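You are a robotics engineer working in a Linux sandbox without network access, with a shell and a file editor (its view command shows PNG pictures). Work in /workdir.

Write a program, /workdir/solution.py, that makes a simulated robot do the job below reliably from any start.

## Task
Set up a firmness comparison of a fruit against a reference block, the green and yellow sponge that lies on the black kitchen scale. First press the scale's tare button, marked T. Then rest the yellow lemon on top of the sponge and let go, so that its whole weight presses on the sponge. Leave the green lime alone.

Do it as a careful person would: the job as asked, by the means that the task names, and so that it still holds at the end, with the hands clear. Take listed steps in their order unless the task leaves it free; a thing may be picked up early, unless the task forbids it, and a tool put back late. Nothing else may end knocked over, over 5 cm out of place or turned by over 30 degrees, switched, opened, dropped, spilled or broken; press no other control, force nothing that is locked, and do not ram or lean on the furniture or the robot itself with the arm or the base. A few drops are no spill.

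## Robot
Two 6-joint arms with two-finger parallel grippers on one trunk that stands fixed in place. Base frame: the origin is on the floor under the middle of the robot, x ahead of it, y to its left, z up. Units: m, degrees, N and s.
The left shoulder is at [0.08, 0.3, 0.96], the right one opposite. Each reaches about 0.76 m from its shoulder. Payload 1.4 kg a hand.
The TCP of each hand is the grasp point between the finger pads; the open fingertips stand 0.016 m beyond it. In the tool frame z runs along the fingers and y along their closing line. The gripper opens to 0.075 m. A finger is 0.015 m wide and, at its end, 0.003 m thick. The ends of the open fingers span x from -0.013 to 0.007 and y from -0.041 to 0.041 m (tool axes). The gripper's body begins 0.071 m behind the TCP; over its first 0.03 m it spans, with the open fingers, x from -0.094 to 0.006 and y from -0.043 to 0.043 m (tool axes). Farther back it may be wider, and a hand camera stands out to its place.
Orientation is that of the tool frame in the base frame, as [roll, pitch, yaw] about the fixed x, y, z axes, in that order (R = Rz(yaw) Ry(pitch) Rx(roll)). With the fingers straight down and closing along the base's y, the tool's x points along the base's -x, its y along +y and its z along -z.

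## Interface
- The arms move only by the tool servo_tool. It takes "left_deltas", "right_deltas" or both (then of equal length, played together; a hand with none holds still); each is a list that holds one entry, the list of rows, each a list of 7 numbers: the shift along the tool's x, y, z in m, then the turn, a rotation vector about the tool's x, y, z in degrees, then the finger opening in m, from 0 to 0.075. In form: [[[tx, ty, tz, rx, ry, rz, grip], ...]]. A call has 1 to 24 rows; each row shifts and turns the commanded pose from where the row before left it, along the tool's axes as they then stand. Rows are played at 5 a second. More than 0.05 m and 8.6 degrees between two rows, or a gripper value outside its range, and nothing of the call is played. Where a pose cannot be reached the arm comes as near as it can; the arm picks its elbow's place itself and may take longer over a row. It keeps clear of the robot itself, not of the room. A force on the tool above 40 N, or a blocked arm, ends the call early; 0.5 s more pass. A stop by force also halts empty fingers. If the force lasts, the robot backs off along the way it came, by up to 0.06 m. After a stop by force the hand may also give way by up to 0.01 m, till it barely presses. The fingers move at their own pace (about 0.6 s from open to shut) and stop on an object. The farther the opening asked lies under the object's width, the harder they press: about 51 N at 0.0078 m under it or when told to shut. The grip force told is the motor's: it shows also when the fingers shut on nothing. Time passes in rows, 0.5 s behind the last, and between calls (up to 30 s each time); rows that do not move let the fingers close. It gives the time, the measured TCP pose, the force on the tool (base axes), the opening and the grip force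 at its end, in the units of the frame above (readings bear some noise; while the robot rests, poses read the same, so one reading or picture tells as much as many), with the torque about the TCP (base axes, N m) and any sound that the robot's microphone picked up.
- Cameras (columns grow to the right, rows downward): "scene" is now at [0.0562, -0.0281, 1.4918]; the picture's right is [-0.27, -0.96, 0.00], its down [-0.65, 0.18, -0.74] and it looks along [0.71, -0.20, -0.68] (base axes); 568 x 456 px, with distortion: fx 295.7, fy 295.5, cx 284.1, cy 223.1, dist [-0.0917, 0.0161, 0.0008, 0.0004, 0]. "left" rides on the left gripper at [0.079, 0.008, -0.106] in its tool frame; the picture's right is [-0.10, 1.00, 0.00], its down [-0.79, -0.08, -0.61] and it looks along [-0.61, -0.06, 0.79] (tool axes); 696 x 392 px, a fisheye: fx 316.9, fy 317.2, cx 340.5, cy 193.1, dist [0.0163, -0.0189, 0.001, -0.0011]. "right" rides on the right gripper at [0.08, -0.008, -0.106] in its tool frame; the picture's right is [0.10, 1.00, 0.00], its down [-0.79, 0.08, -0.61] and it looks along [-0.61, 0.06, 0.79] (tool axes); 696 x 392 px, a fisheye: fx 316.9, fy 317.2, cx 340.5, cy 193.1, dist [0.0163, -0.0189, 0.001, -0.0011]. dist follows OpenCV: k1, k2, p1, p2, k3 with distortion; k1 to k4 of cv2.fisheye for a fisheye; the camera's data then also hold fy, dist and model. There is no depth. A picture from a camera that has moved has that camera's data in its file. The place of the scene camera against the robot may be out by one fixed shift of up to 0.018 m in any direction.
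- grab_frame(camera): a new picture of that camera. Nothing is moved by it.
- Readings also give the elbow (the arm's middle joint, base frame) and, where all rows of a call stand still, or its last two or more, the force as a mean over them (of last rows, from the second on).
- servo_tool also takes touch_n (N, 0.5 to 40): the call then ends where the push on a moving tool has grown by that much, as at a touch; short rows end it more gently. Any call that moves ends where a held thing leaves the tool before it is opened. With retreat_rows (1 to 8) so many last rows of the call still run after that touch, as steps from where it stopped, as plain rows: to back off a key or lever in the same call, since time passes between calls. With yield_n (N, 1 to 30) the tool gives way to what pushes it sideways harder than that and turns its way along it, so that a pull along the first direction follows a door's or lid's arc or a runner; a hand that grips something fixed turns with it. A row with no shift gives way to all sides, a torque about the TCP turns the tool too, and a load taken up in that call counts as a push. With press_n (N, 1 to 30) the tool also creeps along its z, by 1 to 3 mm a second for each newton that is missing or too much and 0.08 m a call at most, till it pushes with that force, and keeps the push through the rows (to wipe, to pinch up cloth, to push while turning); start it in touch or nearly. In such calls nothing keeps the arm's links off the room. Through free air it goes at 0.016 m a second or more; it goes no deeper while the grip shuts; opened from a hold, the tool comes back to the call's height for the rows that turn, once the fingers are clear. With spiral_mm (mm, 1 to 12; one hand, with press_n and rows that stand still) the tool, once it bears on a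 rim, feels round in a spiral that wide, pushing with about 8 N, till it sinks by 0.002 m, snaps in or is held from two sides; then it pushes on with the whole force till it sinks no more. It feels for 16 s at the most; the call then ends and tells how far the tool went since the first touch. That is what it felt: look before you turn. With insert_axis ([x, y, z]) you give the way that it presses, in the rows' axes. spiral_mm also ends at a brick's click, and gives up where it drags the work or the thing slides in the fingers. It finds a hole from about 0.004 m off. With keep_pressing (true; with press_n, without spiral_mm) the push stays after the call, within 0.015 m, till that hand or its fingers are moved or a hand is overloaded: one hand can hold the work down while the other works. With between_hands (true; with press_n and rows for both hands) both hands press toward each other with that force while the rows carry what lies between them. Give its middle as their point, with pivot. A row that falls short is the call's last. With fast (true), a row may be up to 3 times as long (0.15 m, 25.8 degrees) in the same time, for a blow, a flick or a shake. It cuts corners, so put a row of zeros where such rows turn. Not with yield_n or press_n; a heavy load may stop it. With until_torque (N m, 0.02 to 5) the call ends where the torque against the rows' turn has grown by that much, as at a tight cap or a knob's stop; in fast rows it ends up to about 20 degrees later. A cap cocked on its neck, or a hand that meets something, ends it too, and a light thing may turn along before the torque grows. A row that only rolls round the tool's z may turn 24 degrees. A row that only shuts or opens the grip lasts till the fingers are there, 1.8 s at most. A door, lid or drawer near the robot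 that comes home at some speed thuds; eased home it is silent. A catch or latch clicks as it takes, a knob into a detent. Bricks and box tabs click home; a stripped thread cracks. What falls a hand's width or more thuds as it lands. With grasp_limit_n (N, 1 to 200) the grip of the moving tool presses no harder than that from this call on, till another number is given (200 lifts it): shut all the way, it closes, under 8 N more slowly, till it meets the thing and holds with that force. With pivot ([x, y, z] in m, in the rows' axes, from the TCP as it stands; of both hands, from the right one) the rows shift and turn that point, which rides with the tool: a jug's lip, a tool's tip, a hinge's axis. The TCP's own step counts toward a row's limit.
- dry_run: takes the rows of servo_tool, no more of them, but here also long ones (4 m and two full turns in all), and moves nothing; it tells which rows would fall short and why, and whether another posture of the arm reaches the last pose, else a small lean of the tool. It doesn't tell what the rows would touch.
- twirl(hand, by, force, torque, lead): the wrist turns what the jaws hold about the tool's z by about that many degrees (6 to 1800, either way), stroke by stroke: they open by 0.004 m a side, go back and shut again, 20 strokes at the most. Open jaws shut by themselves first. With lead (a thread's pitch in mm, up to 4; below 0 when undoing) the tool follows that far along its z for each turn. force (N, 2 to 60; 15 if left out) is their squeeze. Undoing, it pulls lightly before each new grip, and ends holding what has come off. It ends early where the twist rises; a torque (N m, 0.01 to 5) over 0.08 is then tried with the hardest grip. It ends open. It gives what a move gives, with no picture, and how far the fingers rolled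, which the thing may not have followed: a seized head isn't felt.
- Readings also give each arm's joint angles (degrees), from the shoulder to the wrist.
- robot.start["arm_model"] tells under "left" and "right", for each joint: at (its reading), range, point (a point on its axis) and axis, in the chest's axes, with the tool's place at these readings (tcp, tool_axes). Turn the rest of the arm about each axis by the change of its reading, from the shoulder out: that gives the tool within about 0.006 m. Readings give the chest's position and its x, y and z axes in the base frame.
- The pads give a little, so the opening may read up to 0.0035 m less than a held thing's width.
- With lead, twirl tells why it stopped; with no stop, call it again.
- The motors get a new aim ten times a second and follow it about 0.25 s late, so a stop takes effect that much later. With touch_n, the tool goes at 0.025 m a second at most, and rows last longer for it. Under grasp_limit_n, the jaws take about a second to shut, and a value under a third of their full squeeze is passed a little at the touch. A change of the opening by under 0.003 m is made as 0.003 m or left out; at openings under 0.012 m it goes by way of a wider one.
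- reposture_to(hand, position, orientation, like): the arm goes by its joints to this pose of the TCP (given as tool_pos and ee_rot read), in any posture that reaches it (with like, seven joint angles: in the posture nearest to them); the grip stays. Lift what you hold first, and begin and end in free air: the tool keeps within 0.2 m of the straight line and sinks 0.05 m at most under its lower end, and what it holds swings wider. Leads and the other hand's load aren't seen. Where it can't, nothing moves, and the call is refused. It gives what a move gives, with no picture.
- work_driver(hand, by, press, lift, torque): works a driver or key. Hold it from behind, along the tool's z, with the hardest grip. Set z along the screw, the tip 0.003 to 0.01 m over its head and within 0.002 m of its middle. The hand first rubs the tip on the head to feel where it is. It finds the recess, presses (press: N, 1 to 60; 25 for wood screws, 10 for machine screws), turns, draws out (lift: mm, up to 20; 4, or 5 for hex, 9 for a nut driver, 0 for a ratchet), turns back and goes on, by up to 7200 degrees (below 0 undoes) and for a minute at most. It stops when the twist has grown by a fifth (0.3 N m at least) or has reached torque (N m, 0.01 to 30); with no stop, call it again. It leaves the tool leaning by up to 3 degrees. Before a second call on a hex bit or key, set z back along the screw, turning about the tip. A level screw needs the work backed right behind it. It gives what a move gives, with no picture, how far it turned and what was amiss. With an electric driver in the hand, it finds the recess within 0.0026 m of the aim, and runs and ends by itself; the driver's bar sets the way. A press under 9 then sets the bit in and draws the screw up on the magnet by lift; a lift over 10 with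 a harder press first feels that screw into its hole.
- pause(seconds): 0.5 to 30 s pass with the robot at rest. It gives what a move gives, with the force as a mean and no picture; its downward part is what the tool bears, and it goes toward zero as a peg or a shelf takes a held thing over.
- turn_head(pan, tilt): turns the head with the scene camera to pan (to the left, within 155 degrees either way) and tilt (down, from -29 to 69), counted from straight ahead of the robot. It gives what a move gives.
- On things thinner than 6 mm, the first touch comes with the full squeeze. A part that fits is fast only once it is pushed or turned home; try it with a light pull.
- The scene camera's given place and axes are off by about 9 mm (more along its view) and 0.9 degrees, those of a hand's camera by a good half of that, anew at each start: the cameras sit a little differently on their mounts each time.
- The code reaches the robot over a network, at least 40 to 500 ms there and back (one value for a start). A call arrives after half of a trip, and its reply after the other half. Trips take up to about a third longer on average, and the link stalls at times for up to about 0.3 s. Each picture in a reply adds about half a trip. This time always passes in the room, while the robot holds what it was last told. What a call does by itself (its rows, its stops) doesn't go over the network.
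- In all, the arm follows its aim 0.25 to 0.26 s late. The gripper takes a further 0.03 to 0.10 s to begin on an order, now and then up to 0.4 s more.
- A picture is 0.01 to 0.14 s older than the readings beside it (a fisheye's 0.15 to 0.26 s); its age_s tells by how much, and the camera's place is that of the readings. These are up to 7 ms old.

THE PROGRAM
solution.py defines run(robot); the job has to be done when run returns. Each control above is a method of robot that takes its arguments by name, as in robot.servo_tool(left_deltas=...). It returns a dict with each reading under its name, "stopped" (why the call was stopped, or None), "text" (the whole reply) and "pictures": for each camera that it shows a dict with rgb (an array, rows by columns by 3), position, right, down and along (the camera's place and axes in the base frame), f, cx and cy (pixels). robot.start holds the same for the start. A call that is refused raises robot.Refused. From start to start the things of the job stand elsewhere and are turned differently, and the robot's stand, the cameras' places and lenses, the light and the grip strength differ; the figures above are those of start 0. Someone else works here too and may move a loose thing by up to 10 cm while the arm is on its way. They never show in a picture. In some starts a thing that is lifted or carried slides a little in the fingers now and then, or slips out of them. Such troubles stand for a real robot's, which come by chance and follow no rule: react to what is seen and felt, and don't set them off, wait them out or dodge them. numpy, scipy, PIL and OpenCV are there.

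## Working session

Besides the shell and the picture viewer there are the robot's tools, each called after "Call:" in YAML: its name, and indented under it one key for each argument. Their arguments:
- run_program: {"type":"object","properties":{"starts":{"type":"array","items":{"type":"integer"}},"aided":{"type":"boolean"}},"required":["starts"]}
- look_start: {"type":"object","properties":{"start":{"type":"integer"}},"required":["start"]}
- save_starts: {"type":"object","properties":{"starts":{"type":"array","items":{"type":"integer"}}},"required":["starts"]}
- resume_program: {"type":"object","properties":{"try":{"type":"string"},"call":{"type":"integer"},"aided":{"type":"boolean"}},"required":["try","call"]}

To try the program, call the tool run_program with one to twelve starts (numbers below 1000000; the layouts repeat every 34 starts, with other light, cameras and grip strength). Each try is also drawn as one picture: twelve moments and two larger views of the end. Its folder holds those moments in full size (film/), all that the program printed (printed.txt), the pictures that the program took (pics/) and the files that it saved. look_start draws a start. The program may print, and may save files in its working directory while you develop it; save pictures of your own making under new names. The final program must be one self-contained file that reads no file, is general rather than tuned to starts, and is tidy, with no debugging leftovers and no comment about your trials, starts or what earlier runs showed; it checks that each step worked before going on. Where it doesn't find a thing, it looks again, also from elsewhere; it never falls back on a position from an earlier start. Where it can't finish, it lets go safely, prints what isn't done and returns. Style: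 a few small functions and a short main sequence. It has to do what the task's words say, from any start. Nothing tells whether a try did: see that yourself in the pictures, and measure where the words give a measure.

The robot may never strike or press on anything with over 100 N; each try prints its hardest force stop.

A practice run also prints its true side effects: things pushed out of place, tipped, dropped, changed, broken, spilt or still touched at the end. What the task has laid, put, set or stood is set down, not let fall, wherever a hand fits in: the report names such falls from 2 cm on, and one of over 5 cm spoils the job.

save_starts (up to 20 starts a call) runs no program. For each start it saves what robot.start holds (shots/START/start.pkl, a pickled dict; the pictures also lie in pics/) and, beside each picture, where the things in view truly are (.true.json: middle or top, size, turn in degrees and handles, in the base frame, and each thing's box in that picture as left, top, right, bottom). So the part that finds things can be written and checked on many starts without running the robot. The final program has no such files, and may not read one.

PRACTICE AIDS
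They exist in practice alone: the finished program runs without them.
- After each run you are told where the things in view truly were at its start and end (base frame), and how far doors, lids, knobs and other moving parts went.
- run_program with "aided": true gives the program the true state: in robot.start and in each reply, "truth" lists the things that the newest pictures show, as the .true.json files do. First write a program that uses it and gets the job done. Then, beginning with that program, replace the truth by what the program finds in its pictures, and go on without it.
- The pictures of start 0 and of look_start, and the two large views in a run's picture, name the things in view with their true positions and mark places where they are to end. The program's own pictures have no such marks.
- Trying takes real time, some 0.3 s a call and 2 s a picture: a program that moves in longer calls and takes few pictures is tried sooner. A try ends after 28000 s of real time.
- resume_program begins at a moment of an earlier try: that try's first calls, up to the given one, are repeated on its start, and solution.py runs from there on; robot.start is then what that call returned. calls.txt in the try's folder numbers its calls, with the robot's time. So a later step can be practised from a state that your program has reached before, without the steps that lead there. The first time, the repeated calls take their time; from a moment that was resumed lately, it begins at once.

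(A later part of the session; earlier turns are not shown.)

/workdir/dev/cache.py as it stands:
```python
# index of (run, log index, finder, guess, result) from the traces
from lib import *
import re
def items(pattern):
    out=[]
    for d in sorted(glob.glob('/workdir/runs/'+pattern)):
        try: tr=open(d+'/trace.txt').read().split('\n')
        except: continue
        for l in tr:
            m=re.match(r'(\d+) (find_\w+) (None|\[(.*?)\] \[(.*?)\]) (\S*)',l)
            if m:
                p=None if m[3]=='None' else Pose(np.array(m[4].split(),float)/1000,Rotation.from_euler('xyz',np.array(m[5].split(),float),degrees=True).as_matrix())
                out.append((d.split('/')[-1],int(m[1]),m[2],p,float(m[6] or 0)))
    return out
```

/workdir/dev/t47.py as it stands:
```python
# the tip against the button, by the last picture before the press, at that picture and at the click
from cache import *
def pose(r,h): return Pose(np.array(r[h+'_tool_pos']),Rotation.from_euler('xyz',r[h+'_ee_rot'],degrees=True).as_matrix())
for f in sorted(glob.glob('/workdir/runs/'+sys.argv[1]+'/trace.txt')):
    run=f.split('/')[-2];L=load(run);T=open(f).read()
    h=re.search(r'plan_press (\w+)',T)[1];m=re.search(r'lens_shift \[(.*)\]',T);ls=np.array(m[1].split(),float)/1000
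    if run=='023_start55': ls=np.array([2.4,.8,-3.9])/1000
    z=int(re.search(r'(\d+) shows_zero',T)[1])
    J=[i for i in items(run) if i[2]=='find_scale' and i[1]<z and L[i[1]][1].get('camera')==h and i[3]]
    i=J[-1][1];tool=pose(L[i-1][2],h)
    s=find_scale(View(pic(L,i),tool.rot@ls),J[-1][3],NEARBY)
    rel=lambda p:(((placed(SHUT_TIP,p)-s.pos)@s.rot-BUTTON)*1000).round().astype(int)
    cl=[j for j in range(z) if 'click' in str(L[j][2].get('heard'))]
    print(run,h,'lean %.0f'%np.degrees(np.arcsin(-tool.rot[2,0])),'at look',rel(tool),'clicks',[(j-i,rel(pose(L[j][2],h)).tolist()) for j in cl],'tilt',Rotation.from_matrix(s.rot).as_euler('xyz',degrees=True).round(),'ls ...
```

Call:
run_program:
  starts: [55,1001,2014,3027,4040,5053,6066,7079,8092,9105]
  aided: false

```text
start 55: the program ran to its end; ended at 186 s after 109 calls; force stops 0; side effects: none; picture: runs/024_start55/film.png
truly, at the start (base frame, m): kitchen scale tare button middle [0.444, 0.06, 0.929], slid to -0.0 (shut 0.0, open 0.002); lemon middle [0.508, -0.141, 0.938]; sponge middle [0.548, 0.115, 0.944]; lime middle [0.426, 0.275, 0.933]; measuring jug middle [0.51, -0.365, 0.982], turned -90.0 degrees; kitchen scale middle [0.53, 0.115, 0.919], turned -90.0 degrees; top sink run drawer middle [0.624, 0.055, 0.787], slid to 0.0 (shut 0.0, open 0.475); kettle switch middle [0.649, -0.553, 0.948], turned to 0.0 degrees (shut 0.0, open 14.0); right sink run cupboard door middle [0.426, -0.495, 0.515], turned to 0.0 degrees (shut 0.0, open 94.0)
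truly, at the end (base frame, m): kitchen scale tare button middle [0.444, 0.06, 0.929], slid to -0.0 (shut 0.0, open 0.002); lemon middle [0.54, 0.118, 0.986]; sponge middle [0.546, 0.113, 0.944]; lime middle [0.426, 0.275, 0.933]; measuring jug middle [0.51, -0.365, 0.982], turned -90.0 degrees
truly, parts that move: kitchen scale tare button slides from 0 (shut) to 2 (open) mm: -0 at the start, -0 to 1.5 on the way, -0 at the end; top sink run drawer slides from 0 (shut) to 475 (open) mm: 0 at the start, 0 to 0 on the way, 0 at the end; kettle switch turns from 0 (shut) to 14 (open) degrees: 0 at the start, 0 to 0 on the way, 0 at the end; right sink run cupboard door turns from 0 (shut) to 94 (open) degrees: 0 at the start, 0 to 0 on the way, 0 at the end; second sink run drawer slides from 0 (shut) to 475 (open) mm: 0 at the start, 0 to 0 on the way, 0 at the end; kettle lid turns from 0 (shut) to 82 (open) degrees: -0 at the start, -0 to -0 on the way, -0 at the end
Done: the scale is tared, the lemon rests on the sponge and the display shows its weight.

start 1001: the program ran to its end; ended at 182 s after 107 calls; force stops 0; side effects: none; picture: runs/024_start1001/film.png
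truly, at the start (base frame, m): kitchen scale tare button middle [0.531, -0.034, 0.929], slid to -0.0 (shut 0.0, open 0.002); lemon middle [0.441, -0.198, 0.938]; sponge middle [0.635, 0.021, 0.944]; measuring jug middle [0.51, -0.365, 0.982], turned -90.0 degrees; lime middle [0.507, 0.181, 0.933]; top sink run drawer middle [0.624, 0.055, 0.787], slid to 0.0 (shut 0.0, open 0.475); kitchen scale middle [0.617, 0.021, 0.919], turned -90.0 degrees; kettle switch middle [0.649, -0.553, 0.948], turned to 0.0 degrees (shut 0.0, open 14.0); right sink run cupboard door middle [0.426, -0.495, 0.515], turned to 0.0 degrees (shut 0.0, open 94.0); kettle base middle [0.721, -0.468, 0.921], turned -70.0 degrees
truly, at the end (base frame, m): kitchen scale tare button middle [0.531, -0.034, 0.929], slid to -0.0 (shut 0.0, open 0.002); lemon middle [0.636, 0.022, 0.987]; sponge middle [0.635, 0.021, 0.944]; measuring jug middle [0.51, -0.365, 0.982], turned -90.0 degrees
truly, parts that move: kitchen scale tare button slides from 0 (shut) to 2 (open) mm: -0 at the start, -0 to 2 on the way, -0 at the end; top sink run drawer slides from 0 (shut) to 475 (open) mm: 0 at the start, 0 to 0 on the way, 0 at the end; kettle switch turns from 0 (shut) to 14 (open) degrees: 0 at the start, 0 to 0 on the way, 0 at the end; right sink run cupboard door turns from 0 (shut) to 94 (open) degrees: 0 at the start, 0 to 0 on the way, 0 at the end; second sink run drawer slides from 0 (shut) to 475 (open) mm: 0 at the start, 0 to 0 on the way, 0 at the end; kettle lid turns from 0 (shut) to 82 (open) degrees: -0 at the start, -0 to -0 on the way, -0 at the end
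Done: the scale is tared, the lemon rests on the sponge and the display shows its weight.

start 2014: the program ran to its end; ended at 237 s after 134 calls; force stops 0; side effects: none; picture: runs/024_start2014/film.png
truly, at the start (base frame, m): kitchen scale tare button middle [0.481, 0.12, 0.929], slid to -0.0 (shut 0.0, open 0.002); lemon middle [0.565, 0.002, 0.938]; sponge middle [0.585, 0.175, 0.944]; lime middle [0.457, 0.335, 0.933]; measuring jug middle [0.46, -0.365, 0.982], turned -90.0 degrees; kitchen scale middle [0.567, 0.175, 0.919], turned -90.0 degrees; kettle switch middle [0.599, -0.553, 0.948], turned to 0.0 degrees (shut 0.0, open 14.0); top sink run drawer middle [0.574, 0.055, 0.787], slid to 0.0 (shut 0.0, open 0.475); kettle lid middle [0.673, -0.471, 1.125], turned to -0.0 degrees (shut 0.0, open 82.0)
truly, at the end (base frame, m): kitchen scale tare button middle [0.481, 0.12, 0.929], slid to -0.0 (shut 0.0, open 0.002); lemon middle [0.585, 0.177, 0.987]; sponge middle [0.585, 0.175, 0.944]; measuring jug middle [0.46, -0.365, 0.982], turned -90.0 degrees; lime middle [0.457, 0.335, 0.933]; kettle switch middle [0.599, -0.553, 0.948], turned to 0.0 degrees (shut 0.0, open 14.0); kettle lid middle [0.673, -0.471, 1.125], turned to -0.0 degrees (shut 0.0, open 82.0)
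truly, parts that move: kitchen scale tare button slides from 0 (shut) to 2 (open) mm: -0 at the start, -0 to 1.6 on the way, -0 at the end; kettle switch turns from 0 (shut) to 14 (open) degrees: 0 at the start, 0 to 0 on the way, 0 at the end; top sink run drawer slides from 0 (shut) to 475 (open) mm: 0 at the start, 0 to 0 on the way, 0 at the end; kettle lid turns from 0 (shut) to 82 (open) degrees: -0 at the start, -0 to -0 on the way, -0 at the end; second sink run drawer slides from 0 (shut) to 475 (open) mm: 0 at the start, 0 to 0 on the way, 0 at the end; third sink run drawer slides from 0 (shut) to 475 (open) mm: 0 at the start, 0 to 0 on the way, 0 at the end
Done: the scale is tared, the lemon rests on the sponge and the display shows its weight.

start 3027: the program ran to its end; ended at 139 s after 72 calls; force stops 0; side effects: none; picture: runs/024_start3027/film.png
truly, at the start (base frame, m): kitchen scale tare button middle [0.531, 0.104, 0.929], slid to -0.0 (shut 0.0, open 0.002); lemon middle [0.428, -0.12, 0.938]; sponge middle [0.635, 0.159, 0.944]; lime middle [0.507, 0.319, 0.933]; measuring jug middle [0.51, -0.365, 0.982], turned -90.0 degrees; kitchen scale middle [0.617, 0.159, 0.919], turned -90.0 degrees; top sink run drawer middle [0.624, 0.055, 0.787], slid to 0.0 (shut 0.0, open 0.475); kettle switch middle [0.649, -0.553, 0.948], turned to 0.0 degrees (shut 0.0, open 14.0); right sink run cupboard door middle [0.426, -0.495, 0.515], turned to 0.0 degrees (shut 0.0, open 94.0); kettle base middle [0.721, -0.468, 0.921], turned -70.0 degrees
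truly, at the end (base frame, m): kitchen scale tare button middle [0.531, 0.104, 0.929], slid to -0.0 (shut 0.0, open 0.002); lemon middle [0.636, 0.156, 0.987]; sponge middle [0.635, 0.159, 0.944]; measuring jug middle [0.51, -0.365, 0.982], turned -90.0 degrees; lime middle [0.507, 0.319, 0.933]
truly, parts that move: kitchen scale tare button slides from 0 (shut) to 2 (open) mm: -0 at the start, -0 to 2 on the way, -0 at the end; top sink run drawer slides from 0 (shut) to 475 (open) mm: 0 at the start, 0 to 0 on the way, 0 at the end; kettle switch turns from 0 (shut) to 14 (open) degrees: 0 at the start, 0 to 0 on the way, 0 at the end; right sink run cupboard door turns from 0 (shut) to 94 (open) degrees: 0 at the start, 0 to 0 on the way, 0 at the end; second sink run drawer slides from 0 (shut) to 475 (open) mm: 0 at the start, 0 to 0 on the way, 0 at the end
Done: the scale is tared, the lemon rests on the sponge and the display shows its weight.

start 4040: the program ran to its end; ended at 231 s after 135 calls; force stops 0; side effects: none; picture: runs/024_start4040/film.png
truly, at the start (base frame, m): kitchen scale tare button middle [0.531, 0.092, 0.929], slid to -0.0 (shut 0.0, open 0.002); lemon middle [0.526, -0.183, 0.938]; sponge middle [0.635, 0.147, 0.944]; lime middle [0.507, 0.307, 0.933]; measuring jug middle [0.51, -0.365, 0.982], turned -90.0 degrees; kitchen scale middle [0.617, 0.147, 0.919], turned -90.0 degrees; top sink run drawer middle [0.624, 0.055, 0.787], slid to 0.0 (shut 0.0, open 0.475); kettle switch middle [0.649, -0.553, 0.948], turned to 0.0 degrees (shut 0.0, open 14.0); right sink run cupboard door middle [0.426, -0.495, 0.515], turned to 0.0 degrees (shut 0.0, open 94.0); kettle base middle [0.721, -0.468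, 0.921], turned -70.0 degrees
truly, at the end (base frame, m): kitchen scale tare button middle [0.531, 0.092, 0.929], slid to -0.0 (shut 0.0, open 0.002); lemon middle [0.635, 0.147, 0.987]; sponge middle [0.637, 0.147, 0.944]; measuring jug middle [0.51, -0.365, 0.982], turned -90.0 degrees; lime middle [0.507, 0.307, 0.933]
truly, parts that move: kitchen scale tare button slides from 0 (shut) to 2 (open) mm: -0 at the start, -0 to 2 on the way, -0 at the end; top sink run drawer slides from 0 (shut) to 475 (open) mm: 0 at the start, 0 to 0 on the way, 0 at the end; kettle switch turns from 0 (shut) to 14 (open) degrees: 0 at the start, 0 to 0 on the way, 0 at the end; right sink run cupboard door turns from 0 (shut) to 94 (open) degrees: 0 at the start, 0 to 0 on the way, 0 at the end; second sink run drawer slides from 0 (shut) to 475 (open) mm: 0 at the start, 0 to 0 on the way, 0 at the end; kettle lid turns from 0 (shut) to 82 (open) degrees: -0 at the start, -0 to -0 on the way, -0 at the end
Done: the scale is tared, the lemon rests on the sponge and the display shows its weight.

start 5053: the program ran to its end; ended at 128 s after 77 calls; force stops 0; side effects: none; picture: runs/024_start5053/film.png
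truly, at the start (base frame, m): kitchen scale tare button middle [0.444, 0.06, 0.929], slid to -0.0 (shut 0.0, open 0.002); lemon middle [0.508, -0.141, 0.938]; sponge middle [0.548, 0.115, 0.944]; lime middle [0.432, 0.277, 0.933]; measuring jug middle [0.51, -0.365, 0.982], turned -90.0 degrees; kitchen scale middle [0.53, 0.115, 0.919], turned -90.0 degrees; top sink run drawer middle [0.624, 0.055, 0.787], slid to 0.0 (shut 0.0, open 0.475); kettle switch middle [0.649, -0.553, 0.948], turned to 0.0 degrees (shut 0.0, open 14.0); right sink run cupboard door middle [0.426, -0.495, 0.515], turned to 0.0 degrees (shut 0.0, open 94.0); kettle base middle [0.721, -0.468, 0.921], turned -70.0 degrees
truly, at the end (base frame, m): kitchen scale tare button middle [0.444, 0.06, 0.929], slid to -0.0 (shut 0.0, open 0.002); lemon middle [0.543, 0.122, 0.986]; sponge middle [0.549, 0.116, 0.944]; lime middle [0.432, 0.277, 0.933]; measuring jug middle [0.51, -0.365, 0.982], turned -90.0 degrees
truly, parts that move: kitchen scale tare button slides from 0 (shut) to 2 (open) mm: -0 at the start, -0 to 1.4 on the way, -0 at the end; top sink run drawer slides from 0 (shut) to 475 (open) mm: 0 at the start, 0 to 0 on the way, 0 at the end; kettle switch turns from 0 (shut) to 14 (open) degrees: 0 at the start, 0 to 0 on the way, 0 at the end; right sink run cupboard door turns from 0 (shut) to 94 (open) degrees: 0 at the start, 0 to 0 on the way, 0 at the end; second sink run drawer slides from 0 (shut) to 475 (open) mm: 0 at the start, 0 to 0 on the way, 0 at the end; kettle lid turns from 0 (shut) to 82 (open) degrees: -0 at the start, -0 to -0 on the way, -0 at the end
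Done: the scale is tared, the lemon rests on the sponge and the display shows its weight.

start 6066: the program ran to its end; ended at 170 s after 100 calls; force stops 0; side effects: none; picture: runs/024_start6066/film.png
truly, at the start (base frame, m): kitchen scale tare button middle [0.481, 0.067, 0.929], slid to -0.0 (shut 0.0, open 0.002); lemon middle [0.543, -0.16, 0.938]; sponge middle [0.585, 0.122, 0.944]; lime middle [0.457, 0.282, 0.933]; measuring jug middle [0.46, -0.415, 0.982], turned -90.0 degrees; kitchen scale middle [0.567, 0.122, 0.919], turned -90.0 degrees; kettle switch middle [0.599, -0.603, 0.948], turned to 0.0 degrees (shut 0.0, open 14.0); kettle lid middle [0.673, -0.521, 1.125], turned to -0.0 degrees (shut 0.0, open 82.0)
truly, at the end (base frame, m): kitchen scale tare button middle [0.481, 0.067, 0.929], slid to -0.0 (shut 0.0, open 0.002); lemon middle [0.583, 0.126, 0.986]; sponge middle [0.585, 0.121, 0.944]; measuring jug middle [0.46, -0.415, 0.982], turned -90.0 degrees; lime middle [0.457, 0.282, 0.933]; kettle switch middle [0.599, -0.603, 0.948], turned to 0.0 degrees (shut 0.0, open 14.0); kettle lid middle [0.673, -0.521, 1.125], turned to -0.0 degrees (shut 0.0, open 82.0)
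truly, parts that move: kitchen scale tare button slides from 0 (shut) to 2 (open) mm: -0 at the start, -0 to 2 on the way, -0 at the end; kettle switch turns from 0 (shut) to 14 (open) degrees: 0 at the start, 0 to 0 on the way, 0 at the end; kettle lid turns from 0 (shut) to 82 (open) degrees: -0 at the start, -0 to -0 on the way, -0 at the end; top sink run drawer slides from 0 (shut) to 475 (open) mm: 0 at the start, 0 to 0 on the way, 0 at the end; second sink run drawer slides from 0 (shut) to 475 (open) mm: 0 at the start, 0 to 0 on the way, 0 at the end
Done: the scale is tared, the lemon rests on the sponge and the display shows its weight.

start 7079: the program ran to its end; ended at 272 s after 168 calls; force stops 0; side effects: none; picture: runs/024_start7079/film.png
truly, at the start (base frame, m): kitchen scale tare button middle [0.481, -0.007, 0.929], slid to -0.0 (shut 0.0, open 0.002); lemon middle [0.59, -0.136, 0.938]; sponge middle [0.585, 0.048, 0.944]; lime middle [0.457, 0.208, 0.933]; measuring jug middle [0.46, -0.365, 0.982], turned -90.0 degrees; kettle switch middle [0.599, -0.553, 0.948], turned to 0.0 degrees (shut 0.0, open 14.0); kitchen scale middle [0.567, 0.048, 0.919], turned -90.0 degrees; top sink run drawer middle [0.574, 0.055, 0.787], slid to 0.0 (shut 0.0, open 0.475); kettle lid middle [0.673, -0.471, 1.125], turned to -0.0 degrees (shut 0.0, open 82.0); kettle middle [0.682, -0.498, 1.024], turned -70.0 degrees; kettle base middle [0.671, -0.468, 0.921], turned -70.0 degrees
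truly, at the end (base frame, m): kitchen scale tare button middle [0.481, -0.007, 0.929], slid to -0.0 (shut 0.0, open 0.002); lemon middle [0.584, 0.05, 0.987]; sponge middle [0.584, 0.049, 0.944]; measuring jug middle [0.46, -0.365, 0.982], turned -90.0 degrees; kettle switch middle [0.599, -0.553, 0.948], turned to 0.0 degrees (shut 0.0, open 14.0); kettle lid middle [0.673, -0.471, 1.125], turned to -0.0 degrees (shut 0.0, open 82.0); lime middle [0.457, 0.208, 0.933]
truly, parts that move: kitchen scale tare button slides from 0 (shut) to 2 (open) mm: -0 at the start, -0 to 1.2 on the way, -0 at the end; kettle switch turns from 0 (shut) to 14 (open) degrees: 0 at the start, 0 to 0 on the way, 0 at the end; top sink run drawer slides from 0 (shut) to 475 (open) mm: 0 at the start, 0 to 0 on the way, 0 at the end; kettle lid turns from 0 (shut) to 82 (open) degrees: -0 at the start, -0 to -0 on the way, -0 at the end; second sink run drawer slides from 0 (shut) to 475 (open) mm: 0 at the start, 0 to 0 on the way, 0 at the end
Done: the scale is tared, the lemon rests on the sponge and the display shows its weight.

start 8092: the program ran to its end; ended at 407 s after 236 calls; force stops 1, the hardest at 40 N; side effects: none; picture: runs/024_start8092/film.png
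truly, at the start (base frame, m): kitchen scale tare button middle [0.531, 0.019, 0.929], slid to -0.0 (shut 0.0, open 0.002); lemon middle [0.546, -0.067, 0.938]; sponge middle [0.635, 0.074, 0.944]; lime middle [0.507, 0.234, 0.933]; measuring jug middle [0.51, -0.315, 0.982], turned -90.0 degrees; top sink run drawer middle [0.624, 0.105, 0.787], slid to 0.0 (shut 0.0, open 0.475); kitchen scale middle [0.617, 0.074, 0.919], turned -90.0 degrees; kettle switch middle [0.649, -0.503, 0.948], turned to 0.0 degrees (shut 0.0, open 14.0); right sink run cupboard door middle [0.426, -0.445, 0.515], turned to 0.0 degrees (shut 0.0, open 94.0); second sink run drawer middle [0.624, 0.105, 0.641], slid to 0.0 (shut 0.0, open 0.475)
truly, at the end (base frame, m): kitchen scale tare button middle [0.531, 0.019, 0.929], slid to -0.0 (shut 0.0, open 0.002); lemon middle [0.632, 0.076, 0.986]; sponge middle [0.635, 0.073, 0.944]; measuring jug middle [0.51, -0.315, 0.982], turned -90.0 degrees; lime middle [0.507, 0.234, 0.933]
truly, parts that move: kitchen scale tare button slides from 0 (shut) to 2 (open) mm: -0 at the start, -0 to 2 on the way, -0 at the end; top sink run drawer slides from 0 (shut) to 475 (open) mm: 0 at the start, 0 to 0 on the way, 0 at the end; kettle switch turns from 0 (shut) to 14 (open) degrees: 0 at the start, 0 to 0 on the way, 0 at the end; right sink run cupboard door turns from 0 (shut) to 94 (open) degrees: 0 at the start, 0 to 0 on the way, 0 at the end; second sink run drawer slides from 0 (shut) to 475 (open) mm: 0 at the start, 0 to 0 on the way, 0 at the end; kettle lid turns from 0 (shut) to 82 (open) degrees: -0 at the start, -0 to -0 on the way, -0 at the end
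   [stopped] 28 48.3 stopped in row 2 (left hand): the force on the tool passed its limit at 40 N (the readings are from after the stop); the commanded pose is now the measured one
Looking afresh: the left arm stopped short: stopped in row 2 (left hand): the force on the tool passed its limit at 40 N (the readings are from after the stop); the commanded pose is now the measured one.
Done: the scale is tared, the lemon rests on the sponge and the display shows its weight.

start 9105: the program ran to its end; ended at 125 s after 74 calls; force stops 0; side effects: none; picture: runs/024_start9105/film.png
truly, at the start (base frame, m): kitchen scale tare button middle [0.512, 0.01, 0.929], slid to -0.0 (shut 0.0, open 0.002); lemon middle [0.556, -0.223, 0.938]; sponge middle [0.616, 0.065, 0.944]; lime middle [0.488, 0.225, 0.933]; measuring jug middle [0.46, -0.415, 0.982], turned -90.0 degrees; kitchen scale middle [0.598, 0.065, 0.919], turned -90.0 degrees; kettle switch middle [0.599, -0.603, 0.948], turned to 0.0 degrees (shut 0.0, open 14.0)
truly, at the end (base frame, m): kitchen scale tare button middle [0.512, 0.01, 0.929], slid to -0.0 (shut 0.0, open 0.002); lemon middle [0.617, 0.07, 0.987]; sponge middle [0.616, 0.065, 0.944]; measuring jug middle [0.46, -0.415, 0.982], turned -90.0 degrees; lime middle [0.488, 0.225, 0.933]; kettle switch middle [0.599, -0.603, 0.948], turned to 0.0 degrees (shut 0.0, open 14.0); kettle lid middle [0.673, -0.521, 1.125], turned to -0.0 degrees (shut 0.0, open 82.0)
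truly, parts that move: kitchen scale tare button slides from 0 (shut) to 2 (open) mm: -0 at the start, -0 to 1.9 on the way, -0 at the end; kettle switch turns from 0 (shut) to 14 (open) degrees: 0 at the start, 0 to 0 on the way, 0 at the end; kettle lid turns from 0 (shut) to 82 (open) degrees: -0 at the start, -0 to -0 on the way, -0 at the end; top sink run drawer slides from 0 (shut) to 475 (open) mm: 0 at the start, 0 to 0 on the way, 0 at the end; second sink run drawer slides from 0 (shut) to 475 (open) mm: 0 at the start, 0 to 0 on the way, 0 at the end
Done: the scale is tared, the lemon rests on the sponge and the display shows its weight.
```

```bash
cd /workdir/dev && cut -c1-150 ../runs/024_start8092/trace.txt | sed -n '7,75p'; python t47.py '024*' | tr -s ' '
```

```text
8 find_scale [513.2  84.6 926.8] [-0.  2. -0.] 0.92
8 shows_weight False 
8 find_sponge [613.7  83.2 958.8] [-0.  0. -0.] 0.98
8 find_lemon [481.9 -54.6 987.2] [ -0.  -0. -87.] 0.94
8 find_lemon [509.  -55.2 955.2] [ -0.  -0. -89.] 0.98
8 find_lemon [523.4 -55.5 938.5] [ -0.   0. -90.] 0.98
8 plan_press left (-5, 34) 
10    left t 23.7 pos [ 261.4  135.  1160.3] lag [ 1.9 -1.3  0.1] F [2.7, 0.2, 2.1] w 0.075 0.1
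12    left t 26.3 pos [ 395.4   65.3 1152.4] lag [-2.8  1.5 -0.8] F [-2.4, 4.3, -4.8] w 0.075 0.1
14    left t 28.3 pos [ 430.3   35.9 1011.9] lag [-0.7 -1.   4.2] F [-4.9, 6.5, -4.3] w 0.075 0.2
15 lens_shift [7.4 0.2 5.6] 
16    left t 34.1 pos [ 430.3   36.5 1010.6] lag [-0.7 -0.4  2.9] F [-0.6, -0.2, 0.0] w 0.0 0.0
17 find_scale [533.6  59.6 936.1] [-1. -1.  0.] 0.98
18    left t 38.3 pos [525.8   5.5 989.8] lag [ 0.1 -2.3  2.8] F [3.2, -3.4, 1.3] w 0.0 0.0
19    left t 39.1 pos [526.3   7.  990. ] lag [-0.2 -1.6  2.9] F [-10.2, 5.6, -3.8] w 0.0 0.0
20    left t 40.1 pos [526.9   6.6 991.9] lag [ 0.  -1.3  4.9] F [-9.3, 6.8, -3.7] w 0.0 0.0
21 find_scale [542.8  66.4 933. ] [-2. -2. -1.] 0.98
22    left t 42.4 pos [535.6  11.4 964.3] lag [-0.9 -2.  -3.2] F [5.9, -5.6, 3.2] w 0.0 0.0
23    left t 43.2 pos [539.6  12.1 984.3] lag [ 1.9 -1.8  8.6] F [5.2, -3.6, 2.1] w 0.0 0.1
24    [text] 44.3 ['heard: click']
24    left t 44.3 pos [534.5  12.5 962.3] lag [-0.  -1.6 -1.4] F [7.5, -6.3, 2.6] w 0.0 0.0
25 find_scale [535.6  66.6 931.3] [-2. -3. -1.] 0.98
26    left t 46.1 pos [528.9  14.3 960. ] lag [-0.3  0.6 -7.2] F [7.3, -3.6, 3.4] w 0.0 0.1
27    left t 47.1 pos [531.9  11.  982.3] lag [ 2.2 -0.5  9.3] F [1.4, -0.3, 2.3] w 0.0 0.1
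28 STOPPED stopped in row 2 (left hand): the force on the tool passed its limit at 40 N (the readings are from after the stop); the commanded pose is 
28    [text] 48.3 ['heard: click', 'stops so far: 1, the hardest at 40 N']
28    left t 48.3 pos [529.1  13.4 954.1] lag [0. 0. 0.] F [1.1, -0.7, 0.8] w 0.0 0.1
29    [text] 53.8 ['stops so far: 1, the hardest at 40 N']
30    [text] 57.3 ['stops so far: 1, the hardest at 40 N']
30    left t 57.3 pos [ 243.9  481.8 1158.9] lag [ 1.4 -0.7 -1.3] F [0.9, -2.3, -3.4] w 0.0 0.0
31    reposture 58.1 [ 1.3 -0.5 -1.2]
31    [text] 58.1 ['stops so far: 1, the hardest at 40 N']
32    [text] 59.4 ['stops so far: 1, the hardest at 40 N']
32    left t 59.4 pos [ 243.8  482.1 1159. ] lag [ 1.3 -0.4 -1.2] F [-0.9, -0.7, -2.1] w 0.0742 0.1
33    [text] 60.6 ['stops so far: 1, the hardest at 40 N']
34 find_scale [513.3  84.6 926.8] [-0.  2. -0.] 0.92
34 shows_weight False 
34 find_sponge [614.   82.9 958.8] [ 0.  0. -1.] 0.97
34 find_lemon [485.2 -53.7 987. ] [  0.  -0. -73.] 0.92
34 find_lemon [510.4 -54.9 955.1] [ -0.  -0. -82.] 0.97
34 find_lemon [523.8 -55.4 938.5] [  0.  -0. -87.] 0.99
34 plan_press left (-5, 34) 
35    [text] 69.1 ['stops so far: 1, the hardest at 40 N']
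35    left t 69.1 pos [ 261.6  135.2 1160.7] lag [ 2.1 -1.1  0.5] F [0.5, 1.3, -1.2] w 0.0742 0.1
36    [text] 71.5 ['stops so far: 1, the hardest at 40 N']
36    left t 71.5 pos [ 397.6   64.1 1155.2] lag [-0.6  0.3  2. ] F [-1.2, 3.6, -2.6] w 0.0742 0.1
37    [text] 73.2 ['stops so far: 1, the hardest at 40 N']
37    left t 73.2 pos [ 431.9   36.6 1014.2] lag [ 0.8 -0.3  6.5] F [-1.2, 1.9, 1.7] w 0.0742 0.0
38    [text] 78.5 ['stops so far: 1, the hardest at 40 N']
38    left t 78.5 pos [ 431.3   36.4 1011.1] lag [ 0.2 -0.5  3.4] F [1.0, -0.8, 1.9] w 0.0 3.8
39 find_scale [534.1  58.7 935.7] [-1. -1.  0.] 0.98
40    [text] 82.4 ['stops so far: 1, the hardest at 40 N']
40    left t 82.4 pos [526.2   5.4 989.9] lag [ 1.1 -1.6  3.6] F [-9.6, 6.1, -5.1] w 0.0 2.7
41    [text] 83.3 ['stops so far: 1, the hardest at 40 N']
41    left t 83.3 pos [526.    4.9 991.1] lag [ 0.2 -2.1  4.9] F [-4.7, 2.6, -2.0] w 0.0 3.7
42    [text] 84.1 ['stops so far: 1, the hardest at 40 N']
42    left t 84.1 pos [527.1   5.1 991.7] lag [ 0.5 -2.5  6.9] F [-4.9, 2.7, -3.7] w 0.0 3.5
43 find_scale [542.1  67.2 931.9] [-2. -2. -1.] 0.98
44    [text] 86.5 ['stops so far: 1, the hardest at 40 N']
44    left t 86.5 pos [534.5  13.  958.6] lag [-0.7 -2.4 -5.8] F [8.1, -5.8, 1.4] w 0.0 3.3
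45    [text] 87.6 ['stops so far: 1, the hardest at 40 N']
45    left t 87.6 pos [538.7  13.2 987.2] lag [ 1.9 -2.   9.8] F [-6.5, 4.8, -2.2] w 0.0 3.1
46    [text] 88.7 ['heard: click', 'stops so far: 1, the hardest at 40 N']
46    left t 88.7 pos [534.4  12.7 961.8] lag [ 0.7 -2.3  0.3] F [10.7, -7.1, 4.2] w 0.0 3.4
47 find_scale [535.2  67.2 930.2] [-2. -3. -1.] 0.99
48    [text] 90.6 ['stops so far: 1, the hardest at 40 N']
48    left t 90.6 pos [527.7  14.3 957.3] lag [-0.2 -0.8 -7.1] F [2.5, -1.1, 1.0] w 0.0 3.4
49    [text] 91.5 ['stops so far: 1, the hardest at 40 N']
49    left t 91.5 pos [531.9  11.9 983. ] lag [ 2.8 -1.5 11.1] F [-7.9, 5.9, -2.6] w 0.0 3.3
024_start1001 right lean 34 at look [ 3 2 13] clicks [(1, [0, 1, 1])] tilt [ 2. -2. -3.] ls [-6. 2. 3.]
024_start2014 left lean 26 at look [ 0 1 12] clicks [(2, [-1, 1, 1])] tilt [ 2. -0. -2.] ls [-0. -4. -1.]
024_start3027 left lean 30 at look [-2 2 15] clicks [(3, [2, -1, 2])] tilt [ 2. -1. 1.] ls [ 7. 6. -7.]
024_start4040 left lean 34 at look [ 1 1 16] clicks [(1, [-1, 0, 2])] tilt [ 3. 3. -0.] ls [ 1. -3. -9.]
024_start5053 left lean 25 at look [ 7 0 13] clicks [(3, [0, 0, 3])] tilt [-4. -9. -1.] ls [-8. -1. 4.]
024_start55 left lean 26 at look [ 7 -1 16] clicks [(1, [0, -1, 4]), (2, [0, -1, 2])] tilt [-4. -8. 0.] ls [ 2. 1. -4.]
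024_start6066 left lean 30 at look [-1 -1 16] clicks [(2, [2, -1, 4])] tilt [0. 1. 2.] ls [-4. -3. -2.]
024_start7079 right lean 34 at look [ 1 -1 14] clicks [(1, [-1, 0, 2]), (2, [-1, 0, 1])] tilt [ 1. -5. -1.] ls [3. 2. 7.]
024_start8092 left lean 34 at look [0 3 3] clicks [(-27, [6, 2, 10]), (-23, [0, 3, 2]), (-5, [6, 2, 9]), (-1, [0, 3, 3])] tilt [-1. -3. -0.] ls [7. 0. 6.]Traceback (most recent call last):
  File "/workdir/dev/t47.py", line 10, in <module>
    i=J[-1][1];tool=pose(L[i-1][2],h)
                    ~~~~^^^^^^^^^^^^^
  File "/workdir/dev/t47.py", line 3, in pose
    def pose(r,h): return Pose(np.array(r[h+'_tool_pos']),Rotation.from_euler('xyz',r[h+'_ee_rot'],degrees=True).as_matrix())
                                        ~^^^^^^^^^^^^^^^
KeyError: 'left_tool_pos'
```

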